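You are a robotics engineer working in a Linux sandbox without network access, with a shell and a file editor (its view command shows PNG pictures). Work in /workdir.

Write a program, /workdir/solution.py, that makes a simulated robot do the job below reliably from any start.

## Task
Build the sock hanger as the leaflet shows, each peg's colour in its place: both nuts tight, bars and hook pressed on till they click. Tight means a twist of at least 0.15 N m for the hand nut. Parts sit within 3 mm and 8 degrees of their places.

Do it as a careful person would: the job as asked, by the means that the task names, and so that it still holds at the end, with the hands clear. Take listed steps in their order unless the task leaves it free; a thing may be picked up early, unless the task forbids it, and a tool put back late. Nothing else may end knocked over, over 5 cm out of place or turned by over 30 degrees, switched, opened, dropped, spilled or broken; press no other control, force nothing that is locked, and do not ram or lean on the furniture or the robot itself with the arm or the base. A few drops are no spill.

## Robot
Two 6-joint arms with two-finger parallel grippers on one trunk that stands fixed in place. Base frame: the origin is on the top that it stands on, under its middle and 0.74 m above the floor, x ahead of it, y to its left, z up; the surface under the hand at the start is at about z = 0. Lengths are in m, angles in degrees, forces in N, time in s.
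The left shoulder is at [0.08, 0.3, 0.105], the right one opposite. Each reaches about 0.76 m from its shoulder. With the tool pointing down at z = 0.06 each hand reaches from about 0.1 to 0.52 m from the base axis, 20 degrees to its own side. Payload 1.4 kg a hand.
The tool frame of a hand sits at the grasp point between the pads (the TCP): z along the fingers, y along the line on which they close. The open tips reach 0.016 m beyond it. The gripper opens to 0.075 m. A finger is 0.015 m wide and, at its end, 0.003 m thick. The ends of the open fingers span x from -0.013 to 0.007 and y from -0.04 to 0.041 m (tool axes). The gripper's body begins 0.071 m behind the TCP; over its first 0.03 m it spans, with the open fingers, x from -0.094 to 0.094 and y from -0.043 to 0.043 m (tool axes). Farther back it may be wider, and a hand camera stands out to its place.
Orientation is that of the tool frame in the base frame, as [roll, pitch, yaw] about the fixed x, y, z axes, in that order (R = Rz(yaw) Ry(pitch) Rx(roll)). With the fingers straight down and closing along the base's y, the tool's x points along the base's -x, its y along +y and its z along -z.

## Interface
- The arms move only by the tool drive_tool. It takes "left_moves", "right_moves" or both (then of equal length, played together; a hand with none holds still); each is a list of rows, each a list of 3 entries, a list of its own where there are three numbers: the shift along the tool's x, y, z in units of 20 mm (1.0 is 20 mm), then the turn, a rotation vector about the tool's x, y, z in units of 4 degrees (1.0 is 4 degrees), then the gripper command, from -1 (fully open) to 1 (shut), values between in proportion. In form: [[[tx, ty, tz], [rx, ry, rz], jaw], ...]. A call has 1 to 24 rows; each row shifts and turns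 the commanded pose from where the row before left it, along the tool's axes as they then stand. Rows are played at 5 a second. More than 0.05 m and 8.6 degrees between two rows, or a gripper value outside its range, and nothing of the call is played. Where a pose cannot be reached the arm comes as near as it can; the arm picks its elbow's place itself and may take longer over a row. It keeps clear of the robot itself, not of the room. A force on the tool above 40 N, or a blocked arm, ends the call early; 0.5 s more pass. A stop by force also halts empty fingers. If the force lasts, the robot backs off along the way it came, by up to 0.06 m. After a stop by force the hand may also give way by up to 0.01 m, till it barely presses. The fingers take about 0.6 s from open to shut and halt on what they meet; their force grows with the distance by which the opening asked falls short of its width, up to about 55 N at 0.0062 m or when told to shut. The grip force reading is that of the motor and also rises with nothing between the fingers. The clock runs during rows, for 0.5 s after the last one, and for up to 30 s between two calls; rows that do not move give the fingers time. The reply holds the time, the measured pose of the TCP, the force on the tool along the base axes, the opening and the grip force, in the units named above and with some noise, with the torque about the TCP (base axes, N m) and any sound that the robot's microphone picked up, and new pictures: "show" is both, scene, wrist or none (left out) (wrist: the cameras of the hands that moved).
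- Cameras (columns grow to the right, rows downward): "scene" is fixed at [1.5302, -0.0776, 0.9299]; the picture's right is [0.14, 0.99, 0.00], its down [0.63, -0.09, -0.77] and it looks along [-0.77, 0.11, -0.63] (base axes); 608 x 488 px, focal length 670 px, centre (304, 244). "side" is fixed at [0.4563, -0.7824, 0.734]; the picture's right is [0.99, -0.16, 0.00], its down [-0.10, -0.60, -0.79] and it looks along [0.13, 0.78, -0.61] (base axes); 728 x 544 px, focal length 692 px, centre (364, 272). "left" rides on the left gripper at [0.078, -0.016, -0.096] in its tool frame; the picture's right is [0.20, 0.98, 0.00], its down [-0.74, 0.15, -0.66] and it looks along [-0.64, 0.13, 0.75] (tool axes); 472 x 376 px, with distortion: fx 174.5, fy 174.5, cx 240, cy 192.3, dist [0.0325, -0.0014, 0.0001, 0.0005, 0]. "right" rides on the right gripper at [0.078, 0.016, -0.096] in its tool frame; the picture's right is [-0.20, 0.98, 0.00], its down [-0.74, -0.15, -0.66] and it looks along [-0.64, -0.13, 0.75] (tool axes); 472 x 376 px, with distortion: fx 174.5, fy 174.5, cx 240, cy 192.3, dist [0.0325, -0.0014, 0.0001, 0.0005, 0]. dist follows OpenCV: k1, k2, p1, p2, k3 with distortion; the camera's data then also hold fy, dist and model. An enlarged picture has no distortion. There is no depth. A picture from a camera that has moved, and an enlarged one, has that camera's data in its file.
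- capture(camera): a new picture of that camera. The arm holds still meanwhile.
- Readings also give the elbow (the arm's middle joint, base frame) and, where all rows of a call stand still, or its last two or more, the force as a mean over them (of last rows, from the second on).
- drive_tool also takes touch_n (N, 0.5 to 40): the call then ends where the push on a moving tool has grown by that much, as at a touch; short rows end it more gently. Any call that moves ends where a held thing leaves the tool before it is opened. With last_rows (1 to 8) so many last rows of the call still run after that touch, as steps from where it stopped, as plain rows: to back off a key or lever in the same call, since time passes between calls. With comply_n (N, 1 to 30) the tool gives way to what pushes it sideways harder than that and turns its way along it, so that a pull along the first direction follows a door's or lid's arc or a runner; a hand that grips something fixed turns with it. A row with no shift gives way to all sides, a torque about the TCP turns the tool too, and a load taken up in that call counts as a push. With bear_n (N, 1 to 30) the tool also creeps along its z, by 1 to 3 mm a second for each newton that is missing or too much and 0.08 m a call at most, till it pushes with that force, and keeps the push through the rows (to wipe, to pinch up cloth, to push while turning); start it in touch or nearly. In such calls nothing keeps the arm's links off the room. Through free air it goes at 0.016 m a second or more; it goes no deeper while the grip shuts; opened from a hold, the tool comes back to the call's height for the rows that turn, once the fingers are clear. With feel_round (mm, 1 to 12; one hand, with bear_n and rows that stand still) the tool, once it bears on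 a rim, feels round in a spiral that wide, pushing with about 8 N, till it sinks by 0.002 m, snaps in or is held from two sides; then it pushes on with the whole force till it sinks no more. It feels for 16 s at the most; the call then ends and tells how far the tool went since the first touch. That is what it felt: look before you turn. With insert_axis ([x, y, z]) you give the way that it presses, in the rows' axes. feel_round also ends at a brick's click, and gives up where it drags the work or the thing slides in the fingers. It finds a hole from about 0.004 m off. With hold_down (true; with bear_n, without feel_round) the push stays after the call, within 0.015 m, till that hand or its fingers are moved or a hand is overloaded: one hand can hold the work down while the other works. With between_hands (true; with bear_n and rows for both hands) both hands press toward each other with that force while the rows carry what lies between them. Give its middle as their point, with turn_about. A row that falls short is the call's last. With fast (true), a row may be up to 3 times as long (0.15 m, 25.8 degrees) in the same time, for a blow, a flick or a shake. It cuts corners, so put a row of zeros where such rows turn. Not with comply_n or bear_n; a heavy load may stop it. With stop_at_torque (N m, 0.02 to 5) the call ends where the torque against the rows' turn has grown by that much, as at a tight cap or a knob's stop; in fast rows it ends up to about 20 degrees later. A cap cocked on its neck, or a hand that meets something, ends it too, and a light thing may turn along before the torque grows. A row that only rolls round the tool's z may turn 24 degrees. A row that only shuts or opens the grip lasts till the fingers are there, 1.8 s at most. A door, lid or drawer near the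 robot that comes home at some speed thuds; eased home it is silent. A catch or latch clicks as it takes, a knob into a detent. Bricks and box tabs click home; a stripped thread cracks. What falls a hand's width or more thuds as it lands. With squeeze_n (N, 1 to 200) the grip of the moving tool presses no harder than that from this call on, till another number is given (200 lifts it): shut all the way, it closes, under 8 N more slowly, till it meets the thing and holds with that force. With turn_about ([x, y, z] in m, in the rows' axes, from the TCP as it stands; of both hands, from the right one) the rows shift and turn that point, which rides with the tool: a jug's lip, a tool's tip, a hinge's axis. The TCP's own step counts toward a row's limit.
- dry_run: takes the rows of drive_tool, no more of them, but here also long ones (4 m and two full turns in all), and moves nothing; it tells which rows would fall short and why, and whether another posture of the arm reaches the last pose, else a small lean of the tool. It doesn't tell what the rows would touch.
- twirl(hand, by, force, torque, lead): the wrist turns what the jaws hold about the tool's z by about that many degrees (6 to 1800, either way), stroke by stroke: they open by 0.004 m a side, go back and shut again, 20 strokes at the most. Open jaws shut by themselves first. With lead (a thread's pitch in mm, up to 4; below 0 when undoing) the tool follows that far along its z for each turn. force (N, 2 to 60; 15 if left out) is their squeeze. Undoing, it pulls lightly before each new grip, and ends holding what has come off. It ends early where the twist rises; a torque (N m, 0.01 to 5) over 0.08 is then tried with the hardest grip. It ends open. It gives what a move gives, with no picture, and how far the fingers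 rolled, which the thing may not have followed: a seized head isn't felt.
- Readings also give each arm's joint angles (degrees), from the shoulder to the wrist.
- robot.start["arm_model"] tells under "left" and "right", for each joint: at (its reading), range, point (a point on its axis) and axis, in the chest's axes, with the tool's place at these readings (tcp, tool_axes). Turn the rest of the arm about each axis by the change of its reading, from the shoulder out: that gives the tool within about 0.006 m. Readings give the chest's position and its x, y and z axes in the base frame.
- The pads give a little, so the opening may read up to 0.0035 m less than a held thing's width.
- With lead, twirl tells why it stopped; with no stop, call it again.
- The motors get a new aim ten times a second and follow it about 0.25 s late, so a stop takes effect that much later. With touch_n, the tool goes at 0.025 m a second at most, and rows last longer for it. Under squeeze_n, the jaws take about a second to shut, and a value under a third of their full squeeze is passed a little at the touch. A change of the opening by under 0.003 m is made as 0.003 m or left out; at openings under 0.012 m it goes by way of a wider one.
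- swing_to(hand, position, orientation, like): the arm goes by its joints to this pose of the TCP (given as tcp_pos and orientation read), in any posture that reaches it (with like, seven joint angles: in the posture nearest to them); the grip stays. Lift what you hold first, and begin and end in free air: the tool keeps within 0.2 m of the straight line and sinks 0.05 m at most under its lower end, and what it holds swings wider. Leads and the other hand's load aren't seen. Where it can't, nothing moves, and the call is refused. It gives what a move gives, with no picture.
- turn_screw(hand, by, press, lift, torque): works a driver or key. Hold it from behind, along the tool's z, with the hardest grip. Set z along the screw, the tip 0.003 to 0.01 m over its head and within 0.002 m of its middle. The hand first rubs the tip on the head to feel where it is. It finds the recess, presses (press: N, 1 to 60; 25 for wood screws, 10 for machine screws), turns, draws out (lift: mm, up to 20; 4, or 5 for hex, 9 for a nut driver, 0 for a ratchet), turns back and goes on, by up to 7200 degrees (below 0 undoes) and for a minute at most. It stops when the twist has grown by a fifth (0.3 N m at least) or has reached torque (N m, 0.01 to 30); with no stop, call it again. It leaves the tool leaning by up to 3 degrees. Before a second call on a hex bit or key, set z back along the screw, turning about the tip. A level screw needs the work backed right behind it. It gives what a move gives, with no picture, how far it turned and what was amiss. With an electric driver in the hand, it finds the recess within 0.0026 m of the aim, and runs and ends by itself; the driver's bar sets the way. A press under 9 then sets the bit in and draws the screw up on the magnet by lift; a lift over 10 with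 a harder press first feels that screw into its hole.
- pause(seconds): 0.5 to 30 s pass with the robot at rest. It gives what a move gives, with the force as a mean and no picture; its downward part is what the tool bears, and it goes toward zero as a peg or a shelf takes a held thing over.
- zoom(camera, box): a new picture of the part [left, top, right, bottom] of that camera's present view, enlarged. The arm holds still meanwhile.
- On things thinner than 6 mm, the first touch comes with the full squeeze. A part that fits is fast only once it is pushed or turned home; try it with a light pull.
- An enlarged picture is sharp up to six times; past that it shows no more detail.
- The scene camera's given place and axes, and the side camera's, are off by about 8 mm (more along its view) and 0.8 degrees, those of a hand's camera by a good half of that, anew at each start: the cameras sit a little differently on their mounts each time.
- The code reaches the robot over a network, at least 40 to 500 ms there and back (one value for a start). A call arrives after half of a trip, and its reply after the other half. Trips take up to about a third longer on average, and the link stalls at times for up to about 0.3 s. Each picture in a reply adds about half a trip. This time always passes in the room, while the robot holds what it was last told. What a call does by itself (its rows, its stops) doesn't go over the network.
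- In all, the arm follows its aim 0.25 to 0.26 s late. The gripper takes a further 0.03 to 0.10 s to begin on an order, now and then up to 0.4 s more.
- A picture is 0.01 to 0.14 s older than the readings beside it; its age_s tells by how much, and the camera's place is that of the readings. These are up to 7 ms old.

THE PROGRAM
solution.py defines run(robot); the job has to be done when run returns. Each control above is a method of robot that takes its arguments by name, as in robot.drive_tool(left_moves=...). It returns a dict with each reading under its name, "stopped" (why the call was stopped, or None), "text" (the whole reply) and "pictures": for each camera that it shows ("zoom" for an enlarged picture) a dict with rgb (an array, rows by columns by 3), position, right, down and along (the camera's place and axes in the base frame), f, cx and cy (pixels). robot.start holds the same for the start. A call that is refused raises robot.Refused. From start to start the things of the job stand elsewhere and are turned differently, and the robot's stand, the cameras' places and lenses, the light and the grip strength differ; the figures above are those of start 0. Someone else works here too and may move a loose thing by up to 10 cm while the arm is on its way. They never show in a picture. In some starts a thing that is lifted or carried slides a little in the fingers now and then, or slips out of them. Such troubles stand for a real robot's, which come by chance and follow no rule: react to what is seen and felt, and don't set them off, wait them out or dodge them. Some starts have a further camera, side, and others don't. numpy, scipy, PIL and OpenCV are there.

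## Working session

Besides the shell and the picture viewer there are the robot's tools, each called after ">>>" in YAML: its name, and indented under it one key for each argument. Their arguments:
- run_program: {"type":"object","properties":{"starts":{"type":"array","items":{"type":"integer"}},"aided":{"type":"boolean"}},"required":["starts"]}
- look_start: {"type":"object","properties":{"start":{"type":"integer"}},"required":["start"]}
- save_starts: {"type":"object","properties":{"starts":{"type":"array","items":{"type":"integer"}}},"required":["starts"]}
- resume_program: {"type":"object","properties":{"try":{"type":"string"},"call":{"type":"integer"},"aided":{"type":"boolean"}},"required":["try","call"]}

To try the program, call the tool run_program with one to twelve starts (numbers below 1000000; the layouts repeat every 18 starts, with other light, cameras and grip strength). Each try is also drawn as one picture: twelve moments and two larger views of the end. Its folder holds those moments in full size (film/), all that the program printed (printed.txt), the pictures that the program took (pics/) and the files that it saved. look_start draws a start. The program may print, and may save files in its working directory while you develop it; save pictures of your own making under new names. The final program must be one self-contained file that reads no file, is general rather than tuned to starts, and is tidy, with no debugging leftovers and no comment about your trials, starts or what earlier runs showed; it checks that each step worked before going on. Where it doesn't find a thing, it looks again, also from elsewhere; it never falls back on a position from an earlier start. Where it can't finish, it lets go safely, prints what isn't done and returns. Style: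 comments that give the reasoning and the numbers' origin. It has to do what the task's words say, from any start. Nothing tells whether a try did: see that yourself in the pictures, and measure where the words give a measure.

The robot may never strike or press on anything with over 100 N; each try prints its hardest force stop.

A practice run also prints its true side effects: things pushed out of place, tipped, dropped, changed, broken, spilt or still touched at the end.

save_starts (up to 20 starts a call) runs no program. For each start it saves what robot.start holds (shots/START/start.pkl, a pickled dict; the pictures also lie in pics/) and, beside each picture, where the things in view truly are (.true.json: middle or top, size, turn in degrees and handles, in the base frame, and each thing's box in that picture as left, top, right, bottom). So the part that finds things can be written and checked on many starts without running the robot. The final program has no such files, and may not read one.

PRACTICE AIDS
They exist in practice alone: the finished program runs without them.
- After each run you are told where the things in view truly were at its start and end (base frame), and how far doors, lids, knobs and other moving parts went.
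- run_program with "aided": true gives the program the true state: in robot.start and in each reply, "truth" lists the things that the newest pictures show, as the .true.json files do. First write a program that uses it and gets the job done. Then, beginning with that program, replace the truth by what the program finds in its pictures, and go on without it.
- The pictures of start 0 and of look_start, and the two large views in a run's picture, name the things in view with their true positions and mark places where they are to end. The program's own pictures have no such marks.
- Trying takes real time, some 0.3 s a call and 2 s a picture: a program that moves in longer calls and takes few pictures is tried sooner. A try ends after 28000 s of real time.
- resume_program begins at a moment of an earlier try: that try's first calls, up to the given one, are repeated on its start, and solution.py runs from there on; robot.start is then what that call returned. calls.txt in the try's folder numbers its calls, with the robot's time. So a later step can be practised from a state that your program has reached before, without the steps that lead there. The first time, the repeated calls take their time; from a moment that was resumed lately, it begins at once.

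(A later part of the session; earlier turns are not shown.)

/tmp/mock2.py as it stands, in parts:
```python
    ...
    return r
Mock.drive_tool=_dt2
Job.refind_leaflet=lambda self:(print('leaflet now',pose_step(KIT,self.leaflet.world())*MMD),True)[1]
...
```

```bash
cd /workdir; export OMP_NUM_THREADS=1 OPENBLAS_NUM_THREADS=1; sed -i 's/^Mock.drive_tool=_dt2/Mock.drive_tool=_dt2\n_ot=Arm.outer_torques\nArm.outer_torques=lambda s,q:_ot(s,q)*(s.outer[0][2]>=0)/' /tmp/mock2.py; timeout 500 python3 /tmp/mock2.py 2 2>&1 | tail -3 | cut -c1-200;  grep -v "\] fit " /tmp/trace.txt | cut -c1-210 | head -22
```

```text
[715 800s] checkpoint end
[715 800s] cpu 1
mock ok: calls 715 pictures 287 time 801 cpu 145.1
[0 0s] leaflet 0.9 [ -79.64 -175.83    0.     -0.     -0.      7.29]
[5 8s] plan leaflet 2.1 38 [('left', [-80.0, -176.0, 0.0], (74, 17), 44), ('left', [-735.0, 197.0, 0.0], (74, 66), 97)]
[10 14s] leaflet [ -79.64 -175.83    0.     -0.     -0.      7.29]
[15 20s] leaflet [ -79.64 -175.84   30.     -0.     -0.      7.29]
[15 20s] route cpu 4.2
[16 23s] STOPPED drive_tool stopped: the arm was blocked
[21 44s] STOPPED drive_tool stopped: the force on the tool was too high
[31 86s] STOPPED drive_tool stopped: the force changed
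[33 88s] STOPPED drive_tool stopped: the force changed
[37 94s] TROUBLE the left arm was stopped: stopped: the force on the tool was too high
[37 94s] plan leaflet 2.5 40 [('left', [-80.0, -176.0, 0.0], (74, 17), 40), ('left', [-735.0, 197.0, 0.0], (74, 66), 98)]
[41 95s] leaflet [ -79.86 -175.66    0.14    0.03    0.03    7.3 ]
[46 101s] leaflet [ -79.86 -175.66   30.14    0.03    0.03    7.3 ]
[46 101s] route cpu 4.3
[51 118s] leaflet [-735.2   196.73   59.91   -0.01    0.     56.  ]
[59 126s] leaflet [-735.15  196.73    0.      0.      0.     56.  ]
[59 126s] checkpoint parked
[59 126s] cpu 15
[59 126s] plan nut 0.9 180 [('left', [-30.0, 100.0, 8.0], (38, 10), 62), ('left', [0.0, -100.0, 8.0], (38, 10), 66)]
[65 135s]   grip [-0.04 -0.02  0.08]
[76 145s] nut [0. 0. 0. 0. 0. 0.] spine [0. 0. 0. 0. 0. 0.]
[76 145s] checkpoint staged
```

```bash
cd /workdir; cat src/20_shape.py src/40_kinematics.py src/50_things.py
```

```text
# ---------------------------------------------------------------- shapes

# Surface colours as the cameras show them in even light (RGB).
PAINT = {'mat': (69, 70, 74), 'table': (195, 192, 184), 'white': (215, 215, 218),
         'teal': (45, 145, 145), 'wood': (165, 122, 72), 'orange': (215, 130, 45),
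         'brass': (170, 135, 40), 'grey': (126, 129, 136), 'blue': (40, 95, 190),
         'yellow': (195, 168, 40), 'red': (180, 42, 46), 'black': (26, 26, 27),
         'steel': (105, 105, 108), 'hole': (35, 25, 20), 'paper': (205, 203, 200),
         'clear': (0, 0, 0)}  # clear things are in the arms' way, but hide nothing
PAINTS = list(PAINT)


class Solid:
    """A convex piece between two like polygons, with its edges rounded by `r`.
    `lines` says which edges are looked for in pictures: all, the outline or none."""

    def __init__(self, low, high, paint, r=0.0, lines='all'):
        low, high = np.asarray(low, float), np.asarray(high, float)
        n, nxt = len(low), np.roll(np.arange(len(low)), -1)
        self.corners = np.r_[low, high]
        middle = self.corners.mean(0)
        normals = unit(np.r_[np.cross(high[nxt] - low, high - low[nxt]),
                             [np.cross(ring - middle, ring[nxt] - middle).sum(0) for ring in (low, high)]])
        centres = np.r_[(low + low[nxt] + high + high[nxt]) / 4, [low.mean(0), high.mean(0)]]
        normals *= np.sign(np.sum(normals * (centres - middle), 1))[:, None]
        self.planes = np.c_[normals, (self.corners @ normals.T).max(0) + r]
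        sides = normals[:n]
        self.a, self.b = np.r_[low, high, low[nxt]], np.r_[low[nxt], high[nxt], high[nxt]]
        self.n1 = np.r_[sides, sides, sides]
        self.n2 = np.r_[np.tile(normals[n], (n, 1)), np.tile(normals[n + 1], (n, 1)), sides[nxt]]
        self.ball = np.r_[middle, np.linalg.norm(self.corners - middle, axis=1).max() + r]
        self.paint, self.r, self.lines = PAINTS.index(paint), r, lines


def oblong(x, y, z):
    return [(x[0], y[0], z), (x[1], y[0], z), (x[1], y[1], z), (x[0], y[1], z)]


def about(middle, width):
    return middle - width / 2, middle + width / 2


def box(x, y, z, paint, r=0.0, lines='all'):
    """A box over the given ranges (mm)."""
    x, y, z = (np.array([min(span) + r, max(span) - r]) * MM for span in (x, y, z))
    return Solid(oblong(x, y, z[0]), oblong(x, y, z[1]), paint, r * MM, lines)


def taper(x0, y0, z0, x1, y1, z1, paint, lines='all'):
    """A piece that runs from one oblong to another (mm)."""
    return Solid(np.array(oblong(x0, y0, z0)) * MM, np.array(oblong(x1, y1, z1)) * MM, paint, 0.0, lines)


def rod(a, b, radius, paint, end_radius=None, sides=20, lines='all'):
    """A round piece from point a to point b (mm)."""
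    a, b = np.array(a, float), np.array(b, float)
    axis = unit(b - a)
    e1 = unit(np.cross(axis, (0.0, 1.0, 0.0) if abs(axis[1]) < 0.9 else (1.0, 0.0, 0.0)))
    angles = np.arange(sides) * 2 * math.pi / sides
    ring = np.outer(np.cos(angles), e1) + np.outer(np.sin(angles), np.cross(axis, e1))
    ring *= 2 / (1 + math.cos(math.pi / sides))
    return Solid((a + radius * ring) * MM, (b + (end_radius or radius) * ring) * MM, paint, 0.0, lines)


class Shape:
    """Solids gathered into arrays, for casting rays, measuring gaps and drawing edges."""

    def __init__(self, solids):
        self.solids = solids
        most = max(len(s.planes) for s in solids)
        self.planes = np.array([s.planes[np.arange(most) % len(s.planes)] for s in solids])
        self.balls = np.array([s.ball for s in solids])
        self.paints = np.array([s.paint for s in solids])
        self.a, self.b, self.n1, self.n2 = (np.concatenate([getattr(s, key) for s in solids])
                                            for key in ('a', 'b', 'n1', 'n2'))
        self.owner = np.concatenate([np.full(len(s.a), i) for i, s in enumerate(solids)])
        self.r = np.array([s.r for s in solids])[self.owner]
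        lines = np.array([s.lines for s in solids])[self.owner]
        self.drawn = lines != 'none'
        self.sharp = (lines == 'all') & (np.sum(self.n1 * self.n2, 1) < math.cos(35 * DEG))
        self.corners = np.concatenate([s.corners for s in solids])
        self.low, self.high = self.corners.min(0) - self.r.max(), self.corners.max(0) + self.r.max()
        self.middle, self.radius = (self.low + self.high) / 2, np.linalg.norm(self.high - self.low) / 2

    def cast(self, origin, rays, skip=None):
        """Distance to, and paint of, the first solid on each unit ray (inf and -1 for none)."""
        to_ball = self.balls[:, :3] - origin
        along = rays @ to_ball.T
        near = (np.sum(to_ball ** 2, 1) - along ** 2 < self.balls[:, 3] ** 2) & (along > -self.balls[:, 3])
        near &= self.paints != PAINTS.index('clear')
        if skip is not None:
            near[np.arange(len(rays)), skip] = False
        ray, solid = np.nonzero(near)
        room = (self.planes[:, :, 3] - self.planes[:, :, :3] @ origin)[solid]
        rate = np.einsum('kpi,ki->kp', self.planes[solid, :, :3], rays[ray])
        at = room / np.where(np.abs(rate) < 1e-9, 1e-9, rate)
        enter = np.where(rate <= -1e-9, at, -np.inf).max(1)
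        hit = (enter < np.where(rate > -1e-9, at, np.inf).min(1)) & (enter > 0)
        order = np.argsort(-enter[hit])
        distance, paint = np.full(len(rays), np.inf), np.full(len(rays), -1)
        distance[ray[hit][order]] = enter[hit][order]
        paint[ray[hit][order]] = self.paints[solid[hit][order]]
        return distance, paint

    def gap(self, points, reach=0.05):
        """Distance of each point from the shape, somewhat short near corners; `reach` at most."""
        flat = points.reshape(-1, 3)
        out = np.full(len(flat), reach)
        close = np.nonzero(np.all((flat > self.low - reach) & (flat < self.high + reach), 1))[0]
        flat = flat[close].T
        for solid in self.solids if len(close) else ():
            out[close] = np.minimum(out[close], (solid.planes[:, :3] @ flat - solid.planes[:, 3:]).max(0))
        return out.reshape(points.shape[:-1])

    def lowest(self, up):
        """The height of the lowest point along a direction."""
        return min((solid.corners @ up).min() - solid.r for solid in self.solids)

    def skin(self, spacing):
        """Points on the surface, about `spacing` apart, the corners among them."""
        points = []
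        for solid in self.solids:
            low, high = np.split(solid.corners, 2)
            count = int(np.linalg.norm(high - low, axis=1).max() / spacing) + 2
            rings = [low + t * (high - low) for t in np.linspace(0, 1, count)]
            for cap in (low, high):
                count = int(np.linalg.norm(cap - cap.mean(0), axis=1).max() / spacing) + 2
                rings += [cap.mean(0) + t * (cap - cap.mean(0)) for t in np.linspace(0, 1, count)[:-1]]
            for ring in rings:
                for a, b in zip(ring, np.roll(ring, 1, 0)):
                    points.append(np.linspace(a, b, int(np.linalg.norm(b - a) / spacing) + 1, endpoint=False))
        points = np.concatenate(points)
        points = points[np.argsort(-np.linalg.norm(points - self.middle, axis=1))]
        points = points[self.gap(points) > -self.r.max() - 0.5 * MM]
        return points[np.unique(np.floor(points / (0.8 * spacing)), axis=0, return_index=True)[1]]



# ---------------------------------------------------------------- kinematics

# Link lengths (m), worked out from the joint axes in arm_model.
SHOULDER, UPPER_ARM, FOREARM, WRIST = 0.02, 0.264, 0.25224, 0.0739
FOREARM_BEND = 13.76 * DEG
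TCP_FROM_WRIST = np.array([0.044, 0.0, 0.1664])


def turns(axis, angles):
    """Rotation matrices about x, y or z (0, 1, 2) for an array of angles."""
    out = np.zeros(np.shape(angles) + (3, 3))
    i, j = (axis + 1) % 3, (axis + 2) % 3
    out[..., axis, axis] = 1
    out[..., i, i] = out[..., j, j] = np.cos(angles)
    out[..., j, i], out[..., i, j] = np.sin(angles), -np.sin(angles)
    return out


def poses(rot, pos):
    rot, pos = np.asarray(rot), np.asarray(pos, float)
    out = np.zeros(np.broadcast_shapes(rot.shape[:-2], pos.shape[:-1]) + (4, 4))
    out[..., :3, :3], out[..., :3, 3], out[..., 3, 3] = rot, pos, 1
    return out


def pointing(heading, tilt, roll=0.0):
    """Tool axes for fingers that lean out of the vertical by `tilt`, toward `heading`."""
    return turns(2, heading) @ turns(1, np.pi - np.asarray(tilt)) @ turns(2, roll)


def crook(q):
    """How far the elbow is from straight."""
    return q[..., 2] - FOREARM_BEND


class Kinematics:
    """Joint vectors hold the six real joints (radians): swing, shoulder, elbow, wrist pitch,
    wrist yaw and roll, signed alike for both arms. All methods take batches."""

    REAL = [0, 1, 3, 4, 5, 6]
    ZERO = np.array([0, 0, 0, 0, 90, 0])

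    def __init__(self, model, chest):
        mirror = np.sign(model['axis'][0][2])
        self.signs = np.array([mirror, 1, 1, 1, mirror, mirror])
        self.base = np.add(chest, [*model['point'][0][:2], model['point'][1][2]]).round(3)
        self.low, self.high = np.sort([self.from_reading(side) for side in np.transpose(model['range'])], 0)

    def from_reading(self, angles):
        return (np.asarray(angles, float)[self.REAL] - self.ZERO) * self.signs * DEG

    def to_reading(self, q):
        return np.insert(q / DEG * self.signs + self.ZERO, 2, 0.0).tolist()

    def chain(self, q):
        """The tool's pose, a point on each joint's axis, and each axis."""
        q = np.moveaxis(np.asarray(q, float), -1, 0)
        swing = turns(2, q[0])
        links = [swing @ turns(1, a) for a in (q[1], q[1] + q[2] - FOREARM_BEND, q[1] + q[2] + q[3])]
        points = [self.base + 0 * swing[..., 0], self.base + SHOULDER * swing[..., 0]]
        for link, length in zip(links, (UPPER_ARM, FOREARM, WRIST)):
            points.append(points[-1] + length * link[..., 2])
        rot = links[2] @ turns(0, q[4]) @ turns(2, q[5])
        axes = [swing[..., 2]] + 3 * [swing[..., 1]] + [links[2][..., 0], rot[..., 2]]
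        return poses(rot, points[-1] + rot @ TCP_FROM_WRIST), np.stack(points + points[-1:], -2), np.stack(axes, -2)

    def tool(self, q):
        return self.chain(q)[0]

    def jacobian(self, q, point=None):
        """Shift of a point on the tool (the TCP if left out) and turn, per radian of each joint."""
        T, points, axes = self.chain(q)
        return np.r_[np.cross(axes, (T[:3, 3] if point is None else point) - points).T, axes.T]

    def joints(self, T):
        """The elbow-up posture for a tool pose; NaN where the arm is too short."""
        rot = T[..., :3, :3]
        wrist = T[..., :3, 3] - rot @ TCP_FROM_WRIST - self.base
        swing = np.arctan2(wrist[..., 1], wrist[..., 0])
        rot = turns(2, -swing) @ rot
        pitch = np.arctan2(rot[..., 0, 2], rot[..., 2, 2]) % (2 * math.pi)
        yaw, roll = -np.arcsin(np.clip(rot[..., 1, 2], -1, 1)), np.arctan2(rot[..., 1, 0], rot[..., 1, 1])
        out = np.hypot(wrist[..., 0], wrist[..., 1]) - SHOULDER - WRIST * np.sin(pitch)
        up = wrist[..., 2] - WRIST * np.cos(pitch)
        cosine = (out ** 2 + up ** 2 - UPPER_ARM ** 2 - FOREARM ** 2) / (2 * UPPER_ARM * FOREARM)
        bend = np.arccos(np.where(np.abs(cosine) < 1, cosine, np.nan))
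        shoulder = np.arctan2(out, up) - np.arctan2(FOREARM * np.sin(bend), UPPER_ARM + FOREARM * np.cos(bend))
        elbow = bend + FOREARM_BEND
        return np.stack([swing, shoulder, elbow, pitch - shoulder - elbow, yaw, roll], -1)

    def margin(self, q):
        """How far the nearest joint is from its stop (radians). A straight elbow counts as one, and so does
        the wrist's fold: where its pitch and yaw add up to over 145 degrees, the pitch stays short of its aim."""
        fold = np.abs(q[..., 3:5]).sum(-1)
        room = np.minimum(np.minimum(q - self.low, self.high - q).min(-1), np.minimum(crook(q) - 12 * DEG, 142 * DEG - fold))
        return np.nan_to_num(room, nan=-1.0)


# ---------------------------------------------------------------- the things and the hand

# All sizes are in mm, measured on enlarged pictures. In the frames of the tray (the mat with
# its wooden holders) and of the spine, x runs along the spine, from the racks to the rails.
SPINE_TOP, MAT_TOP, RACK_TOP, RAIL_TOP = 88, 8, 76, 20
TENONS, STUD, SPINE_EYE, BAR_EYE, BEAM = (80, 135), 38, 170.1, 81.8, 14
TENON_HEIGHT, STUD_HEIGHT, PLATE, COLUMN_TOP, POST_TOP = 10, 24, 7, 46, 59
PEG_LENGTH, PEG_HEAD, NUT_HEIGHT = 58, 15, 22
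RACK_ROWS, RACK_PITCH = (-228, -272), 46
COLOURS = ('blue', 'yellow', 'red')  # the pegs go by these names


def eye(x, y, z, wall, paint):
    return [box(x, (y[0], y[0] + wall), z, paint, 0.7), box(x, (y[1] - wall, y[1]), z, paint, 0.7),
            box((x[0], x[0] + wall), y, z, paint, 0.7), box((x[1] - wall, x[1]), y, z, paint, 0.7)]


def hole(x, z, radius):
    return rod((x, 0, z - 0.1), (x, 0, z + 0.02), radius, 'hole', lines='outline')


def tray_shape():
    solids = [box(about(0, 740), about(0, 255), (-3, MAT_TOP), 'mat', 3.5),
              box((-600, 470), (-450, 190), (-5, 0), 'table', lines='none')]
    for side in (-1, 1):
        block = about(side * 107.5, 16.2)
        solids += [box(block, about(0, 40.2), (MAT_TOP, SPINE_TOP - BEAM), 'wood', 0.5),
                   box(block, (10.35, 20.1), (71, 84), 'wood', 0.5), box(block, (-20.1, -10.35), (71, 84), 'wood', 0.5),
                   box((211.7, 358), about(side * 45, 10.6), (MAT_TOP, RAIL_TOP), 'wood', 0.5)]
        solids += [box(about(x, 20), (side * 118, side * 109.8), (MAT_TOP, 74), 'wood', 0.5) for x in RACK_ROWS]
    return Shape(solids + [box(about(x, 20.2), about(0, 236), (68, RACK_TOP), 'wood', 0.5) for x in RACK_ROWS])


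def spine_shape():
    solids = [box(about(0, 323), about(0, 20.6), (-BEAM, 0), 'white', 1.9)]
    for side in (-1, 1):
        solids += eye(about(side * SPINE_EYE, 19.4), about(0, 25.4), (-BEAM, 0), 3.7, 'white')
        x = side * STUD
        solids += [rod((x, 0, 0), (x, 0, 22.2), 2.9, 'brass'), rod((x, 0, 22.2), (x, 0, STUD_HEIGHT), 2.9, 'brass', 2)]
        for x in side * np.array(TENONS):
            solids += [box(about(x, 8), about(0, 8), (-1, 8), 'white', lines='outline'),
                       taper(about(x, 8), about(0, 8), 8, about(x, 6.3), about(0, 6.3), TENON_HEIGHT, 'white')]
    return Shape(solids)


def bar_shape():
    solids = [box(about(0, 12.9), about(0, 140), (0, BEAM), 'teal', 1.6),
              box(about(0, 17), about(0, 16.3), (0, BEAM), 'teal', 0.7)]
    for side in (-1, 1):
        solids += eye(about(0, 19.7), about(side * BAR_EYE, 25.7), (0, BEAM), 4, 'teal')
    return Shape(solids)


def peg_shape(paint):
    widths = [(17.3, 0), (17.3, 16.7), (11.4, 34.8), (13.15, 42.2), (7.65, PEG_LENGTH)]
    return Shape([box(about(0, 13.7), about(0, 23.6), (0, PEG_HEAD), paint, 1.8)] +
                 [taper(about(0, 10.3), about(0, w0), -z0, about(0, 10.3), about(0, w1), -z1, paint)
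                  for (w0, z0), (w1, z1) in zip(widths, widths[1:])])


def nut_shape():
    return Shape([rod((0, 0, 0), (0, 0, 7), 7.1, 'steel'), rod((0, 0, 7), (0, 0, 21), 11, 'orange', sides=24),
                  rod((0, 0, 21), (0, 0, NUT_HEIGHT), 11, 'orange', 10.2, sides=24), hole(0, NUT_HEIGHT, 3)])


def post_shape():
    return Shape([box(about(0, 100), about(0, 22.2), (0, PLATE), 'grey', 0.5),
                  rod((0, 0, PLATE), (0, 0, COLUMN_TOP), 7.5, 'grey'), rod((0, 0, COLUMN_TOP), (0, 0, 57.5), 5, 'grey'),
                  rod((0, 0, 57.5), (0, 0, POST_TOP), 5, 'grey', 4.1), hole(-STUD, PLATE, 3.4), hole(STUD, PLATE, 3.4)])


def hook_shape():
    bend = [(19.2 * math.cos(a), 0, 58.4 + 19.2 * math.sin(a)) for a in np.linspace(239.5, -21, 11) * DEG]
    wire = [(0, 0, 20.5), (0, 0, 33.2)] + bend
    return Shape([rod((0, 0, 0), (0, 0, 20.5), 11, 'white')] +
                 [rod(a, b, 4, 'white', sides=12, lines='outline') for a, b in zip(wire, wire[1:])])


# The leaflet's frame lies under the middle of its front edge, with y to the reader.
LEAFLET_WIDTH, LEAFLET_SLOPE, LEAFLET_DEPTH, BOARD = 423, 301, 191, 3
LEAFLET_BOARD = pose(rot_x(30 * DEG), (0, 0, 4 * MM))


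def leaflet_shape():
    board = box(about(0, LEAFLET_WIDTH), (-BOARD, 0), (0, LEAFLET_SLOPE), 'paper')
    return Shape([Solid(*np.split(apply(LEAFLET_BOARD, board.corners), 2), 'paper', lines='outline'),
                  box(about(0, 420), (-LEAFLET_DEPTH, -3), (0, 4), 'paper', lines='outline'),
                  *(taper(about(x, 3), (-182, -4), 4, about(x, 3), about(-117, 3), 196, 'paper', 'none') for x in (-130, 130))])


SHAPES = {'tray': tray_shape(), 'spine': spine_shape(), 'bar': bar_shape(), 'nut': nut_shape(),
          'post': post_shape(), 'hook': hook_shape(), 'leaflet': leaflet_shape(),
          **{paint: peg_shape(paint) for paint in COLOURS}}
SKINS = {name: shape.skin(0.03 if name == 'leaflet' else 0.008) for name, shape in SHAPES.items() if name != 'tray'}

# Sections of a finger along the tool's z: z, both ends in x, inner and outer face from the pad.
FINGER = [(13, -5.2, 6, 0.1, 2.1), (11, -7.3, 6.4, 0.2, 2.4), (-3, -19.8, 6.4, 0.4, 4.6),
          (-17, -32.5, 6.6, 1.2, 7.7), (-31, -44.5, 6.5, 2, 13.9), (-45, -61.6, 7, 3.3, 19.6),
          (-58, -95, 5, 4, 28), (-69, -95, 5, 4, 28)]
TIP, FULL_OPENING = 16, 75 * MM  # the tips touch things a little beyond where they are seen to end


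def finger_shape(side):
    rings = [np.array(oblong((x0, x1), (side * y0, side * y1), z)) * MM for z, x0, x1, y0, y1 in FINGER]
    return Shape([Solid(a, b, 'black', lines='outline' if b[0, 2] > -50 * MM else 'none')
                  for a, b in zip(rings, rings[1:])])


def palm_shape(mount):
    """The gripper's body, and the camera on its stalk: a 20 mm cube just behind the lens."""
    cube = box(about(0, 21), about(0, 21), about(-15.5, 21), 'black').corners
    return Shape([box((-95, 7), about(0, 90), (-88, -67), 'black', lines='none'),
                  rod((-44, 0, -88), (-44, 0, -195), 28.2, 'black', lines='outline'),
                  rod((-20, 0, -116), apply(mount, cube.mean(0)) / MM, 6, 'clear', sides=4, lines='none'),
                  Solid(*np.split(apply(mount, cube), 2), 'clear', lines='none')])


FINGER_SHAPES = {side: finger_shape(side) for side in (-1, 1)}
FINGER_SKINS = {side: np.r_[FINGER_SHAPES[side].skin(11 * MM),
                            np.array([(x, side * y, TIP) for x in (-5, 6) for y in (0, 3)]) * MM] for side in (-1, 1)}

# The arm's three links and its foot as round bars, and the post between the arms.
LINK_RADIUS = 0.046
LINK_SHAPES = [Shape([rod((0, 0, -30), (0, 0, length / MM + 30), LINK_RADIUS / MM, 'white', sides=8, lines='none')])
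               for length in (UPPER_ARM, FOREARM, WRIST)]
FOOT_SHAPE = Shape([rod((0, 0, -105), (0, 0, 0), 42, 'black', sides=8, lines='none'),
                    box(about(0, 69.4), about(0, 199), (-105.2, -104.5), 'black', lines='outline'),
                    box(about(0, 76), about(0, 204), (-105, -35), 'clear', lines='none')])
TRUNK_SHAPE = Shape([rod((0, 0, z0), (0, 0, z1), r0, 'black', r1, sides=12, lines='none')
                     for z0, z1, r0, r1 in ((0, 50, 51, 51), (50, 115, 46, 27), (115, 900, 22, 22))])
```

```bash
cd /workdir; cat src/*.py | grep -v '^\s*say(' | awk '{n=length($0); if(n>120)a++; if(n>130)b++; if(n>140)c++} END{print NR,a,b,c}'; grep -n -v '^\s*say(' src/*.py | awk -F: '{l=$0; sub(/^[^:]*:[^:]*:/,"",l); if(length(l)>130) print $1":"$2": "length(l)}' | tr '\n' ' '
```

```text
2772 68 22 3
src/60_arm.py:65: 137 src/70_cell.py:134: 133 src/70_cell.py:169: 131 src/70_cell.py:193: 132 src/70_cell.py:201: 136 src/75_finding.py:27: 134 src/75_finding.py:107: 131 src/75_finding.py:187: 135 src/75_finding.py:218: 137 src/75_finding.py:260: 136 src/75_finding.py:354: 160 src/75_finding.py:477: 133 src/80_handling.py:89: 138 src/80_handling.py:103: 142 src/80_handling.py:172: 131 src/80_handling.py:264: 135 src/80_handling.py:314: 148 src/80_handling.py:383: 131 src/80_handling.py:489: 134 src/80_handling.py:514: 133 src/80_handling.py:530: 133 src/80_handling.py:624: 133 
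```

```bash
cd /workdir; cp -r src dev/src_pre_tidy; grep -n -v '^\s*say(' src/*.py | awk -F: '{l=$0; sub(/^[^:]*:[^:]*:/,"",l); if(length(l)>130) print $1":"$2":"l}' | sed 's/^src\///'
```

```text
60_arm.py:65:        self.cov = self.first_cov = cov - cov @ rates.T @ np.linalg.solve(rates @ cov @ rates.T + (7 * MM) ** 2 * np.eye(3), rates @ cov)
70_cell.py:134:            tips = np.concatenate([apply(finger.world(), cube((-0.02, 0, -0.012), (0.032, 0.014, 0.034))) for finger in arm.fingers])
70_cell.py:169:            of_links = np.minimum(of_links, load.shape.gap((links - T[:, None, :3, 3]) @ T[:, :3, :3], reach + LINK_RADIUS) + 0.01)
70_cell.py:193:            if all(faults(path[i::5]).max() < max(MM, (k - 3) * max(1.2 * MM, 0.13 * had.min())) for i in range(min(5, len(path)))):
70_cell.py:201:        free = arm.load is not None and arm.kin.margin(path).min() > 0 and self.gaps(arm, path[1:], arm.width, load=arm.load).min() > MM
75_finding.py:27:            self.features = self.features - np.median(self.features[mat] - PAINT_FEATURES[self.paint[mat]], 0) * np.float32([0, 1, 1])
75_finding.py:107:        rows = [(depth, y + k * (4 if y else 2)) for k in (-1, 0, 1)] + [(shank, 0.72 * y + k * (3 if y else 16)) for k in (-1, 1)]
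75_finding.py:187:        x, y, yaw = np.reshape(np.meshgrid(np.arange(0.1, 0.8, 0.03), np.arange(-0.6, 0.7, 0.03), np.arange(0, 360, 8) * DEG), (3, -1))
75_finding.py:218:            ink = cv2.GaussianBlur(((paper - light > 0.06) & (paper > np.percentile(light, 85) - 0.15)).astype(np.float32), (0, 0), near)
75_finding.py:260:        seen = [cv2.remap(view.features(0.8), view.pixels(points)[None].astype(np.float32), None, cv2.INTER_LINEAR) for points in spots]
75_finding.py:354:            if facing > 0.3 and np.all((pixels > 0) & (pixels < view.size)) and np.all(first_hits(others, eye, unit(sight))[0] > np.linalg.norm(sight, axis=1)):
75_finding.py:477:                if part.name == 'bar' and not any(np.allclose(T, base.world() @ seat) for base, seat in seats if base is self.spine):
80_handling.py:89:           **dict.fromkeys(COLOURS, [((0, 0, z), line, width) for z, thick, wide in ((10, 13.7, 23.6), (-13, 10.3, 17.3), (-42, 10.3, 13))
80_handling.py:103:            out += [Hold(T, width * MM, 6 * slant + 0.02 * abs(tilt - 15) + 0.15 * abs(turn) + 30 * np.linalg.norm(point - part.shape.middle),
80_handling.py:172:    deep = PEG_LENGTH - 7 if part.name in COLOURS and upright(part) else 15 * (part.world()[2, 3] > 0.08 or part.name == 'leaflet')
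80_handling.py:264:        out = [Station(self.tray, T, cost=cost) for T in Ts[(gap > 0.015) & np.all(np.abs(outline[..., :2]) < (0.365, 0.122), (1, 2))]]
80_handling.py:314:        merit, station = best_of([(-math.inf, None)] + [(-self.full_strain(arm, stations[i], hold) - stations[i].cost, stations[i]) for i in rough])
80_handling.py:383:            fit = self.look(arm, cube(point, 0.045), [part] + (holders or [self.tray] * pressed), part, cameras, pressed, attempts)
80_handling.py:489:        return np.hypot(*miss[:2]) < slack and -4 * MM < miss[2] < PROUD.get(part.name, 3) * MM and np.linalg.norm(miss[3:]) < 8 * DEG
80_handling.py:514:            self.leave(arm, self.easiest(arm, [station for station in back if lean_of(station.goal) < DEG] + self.relays(part.name)))
80_handling.py:530:        seats = [(end.base, shift(z=height * MM) @ end.goal) for end in self.ends[part] for height in range(PROUD.get(part.name, 1))]
80_handling.py:624:                free[free] = self.gaps(arm, joints[free], NUT_OPENING, [nut] + self.other(arm).bodies(), reach=0.012).min(1) > 4 * MM
```

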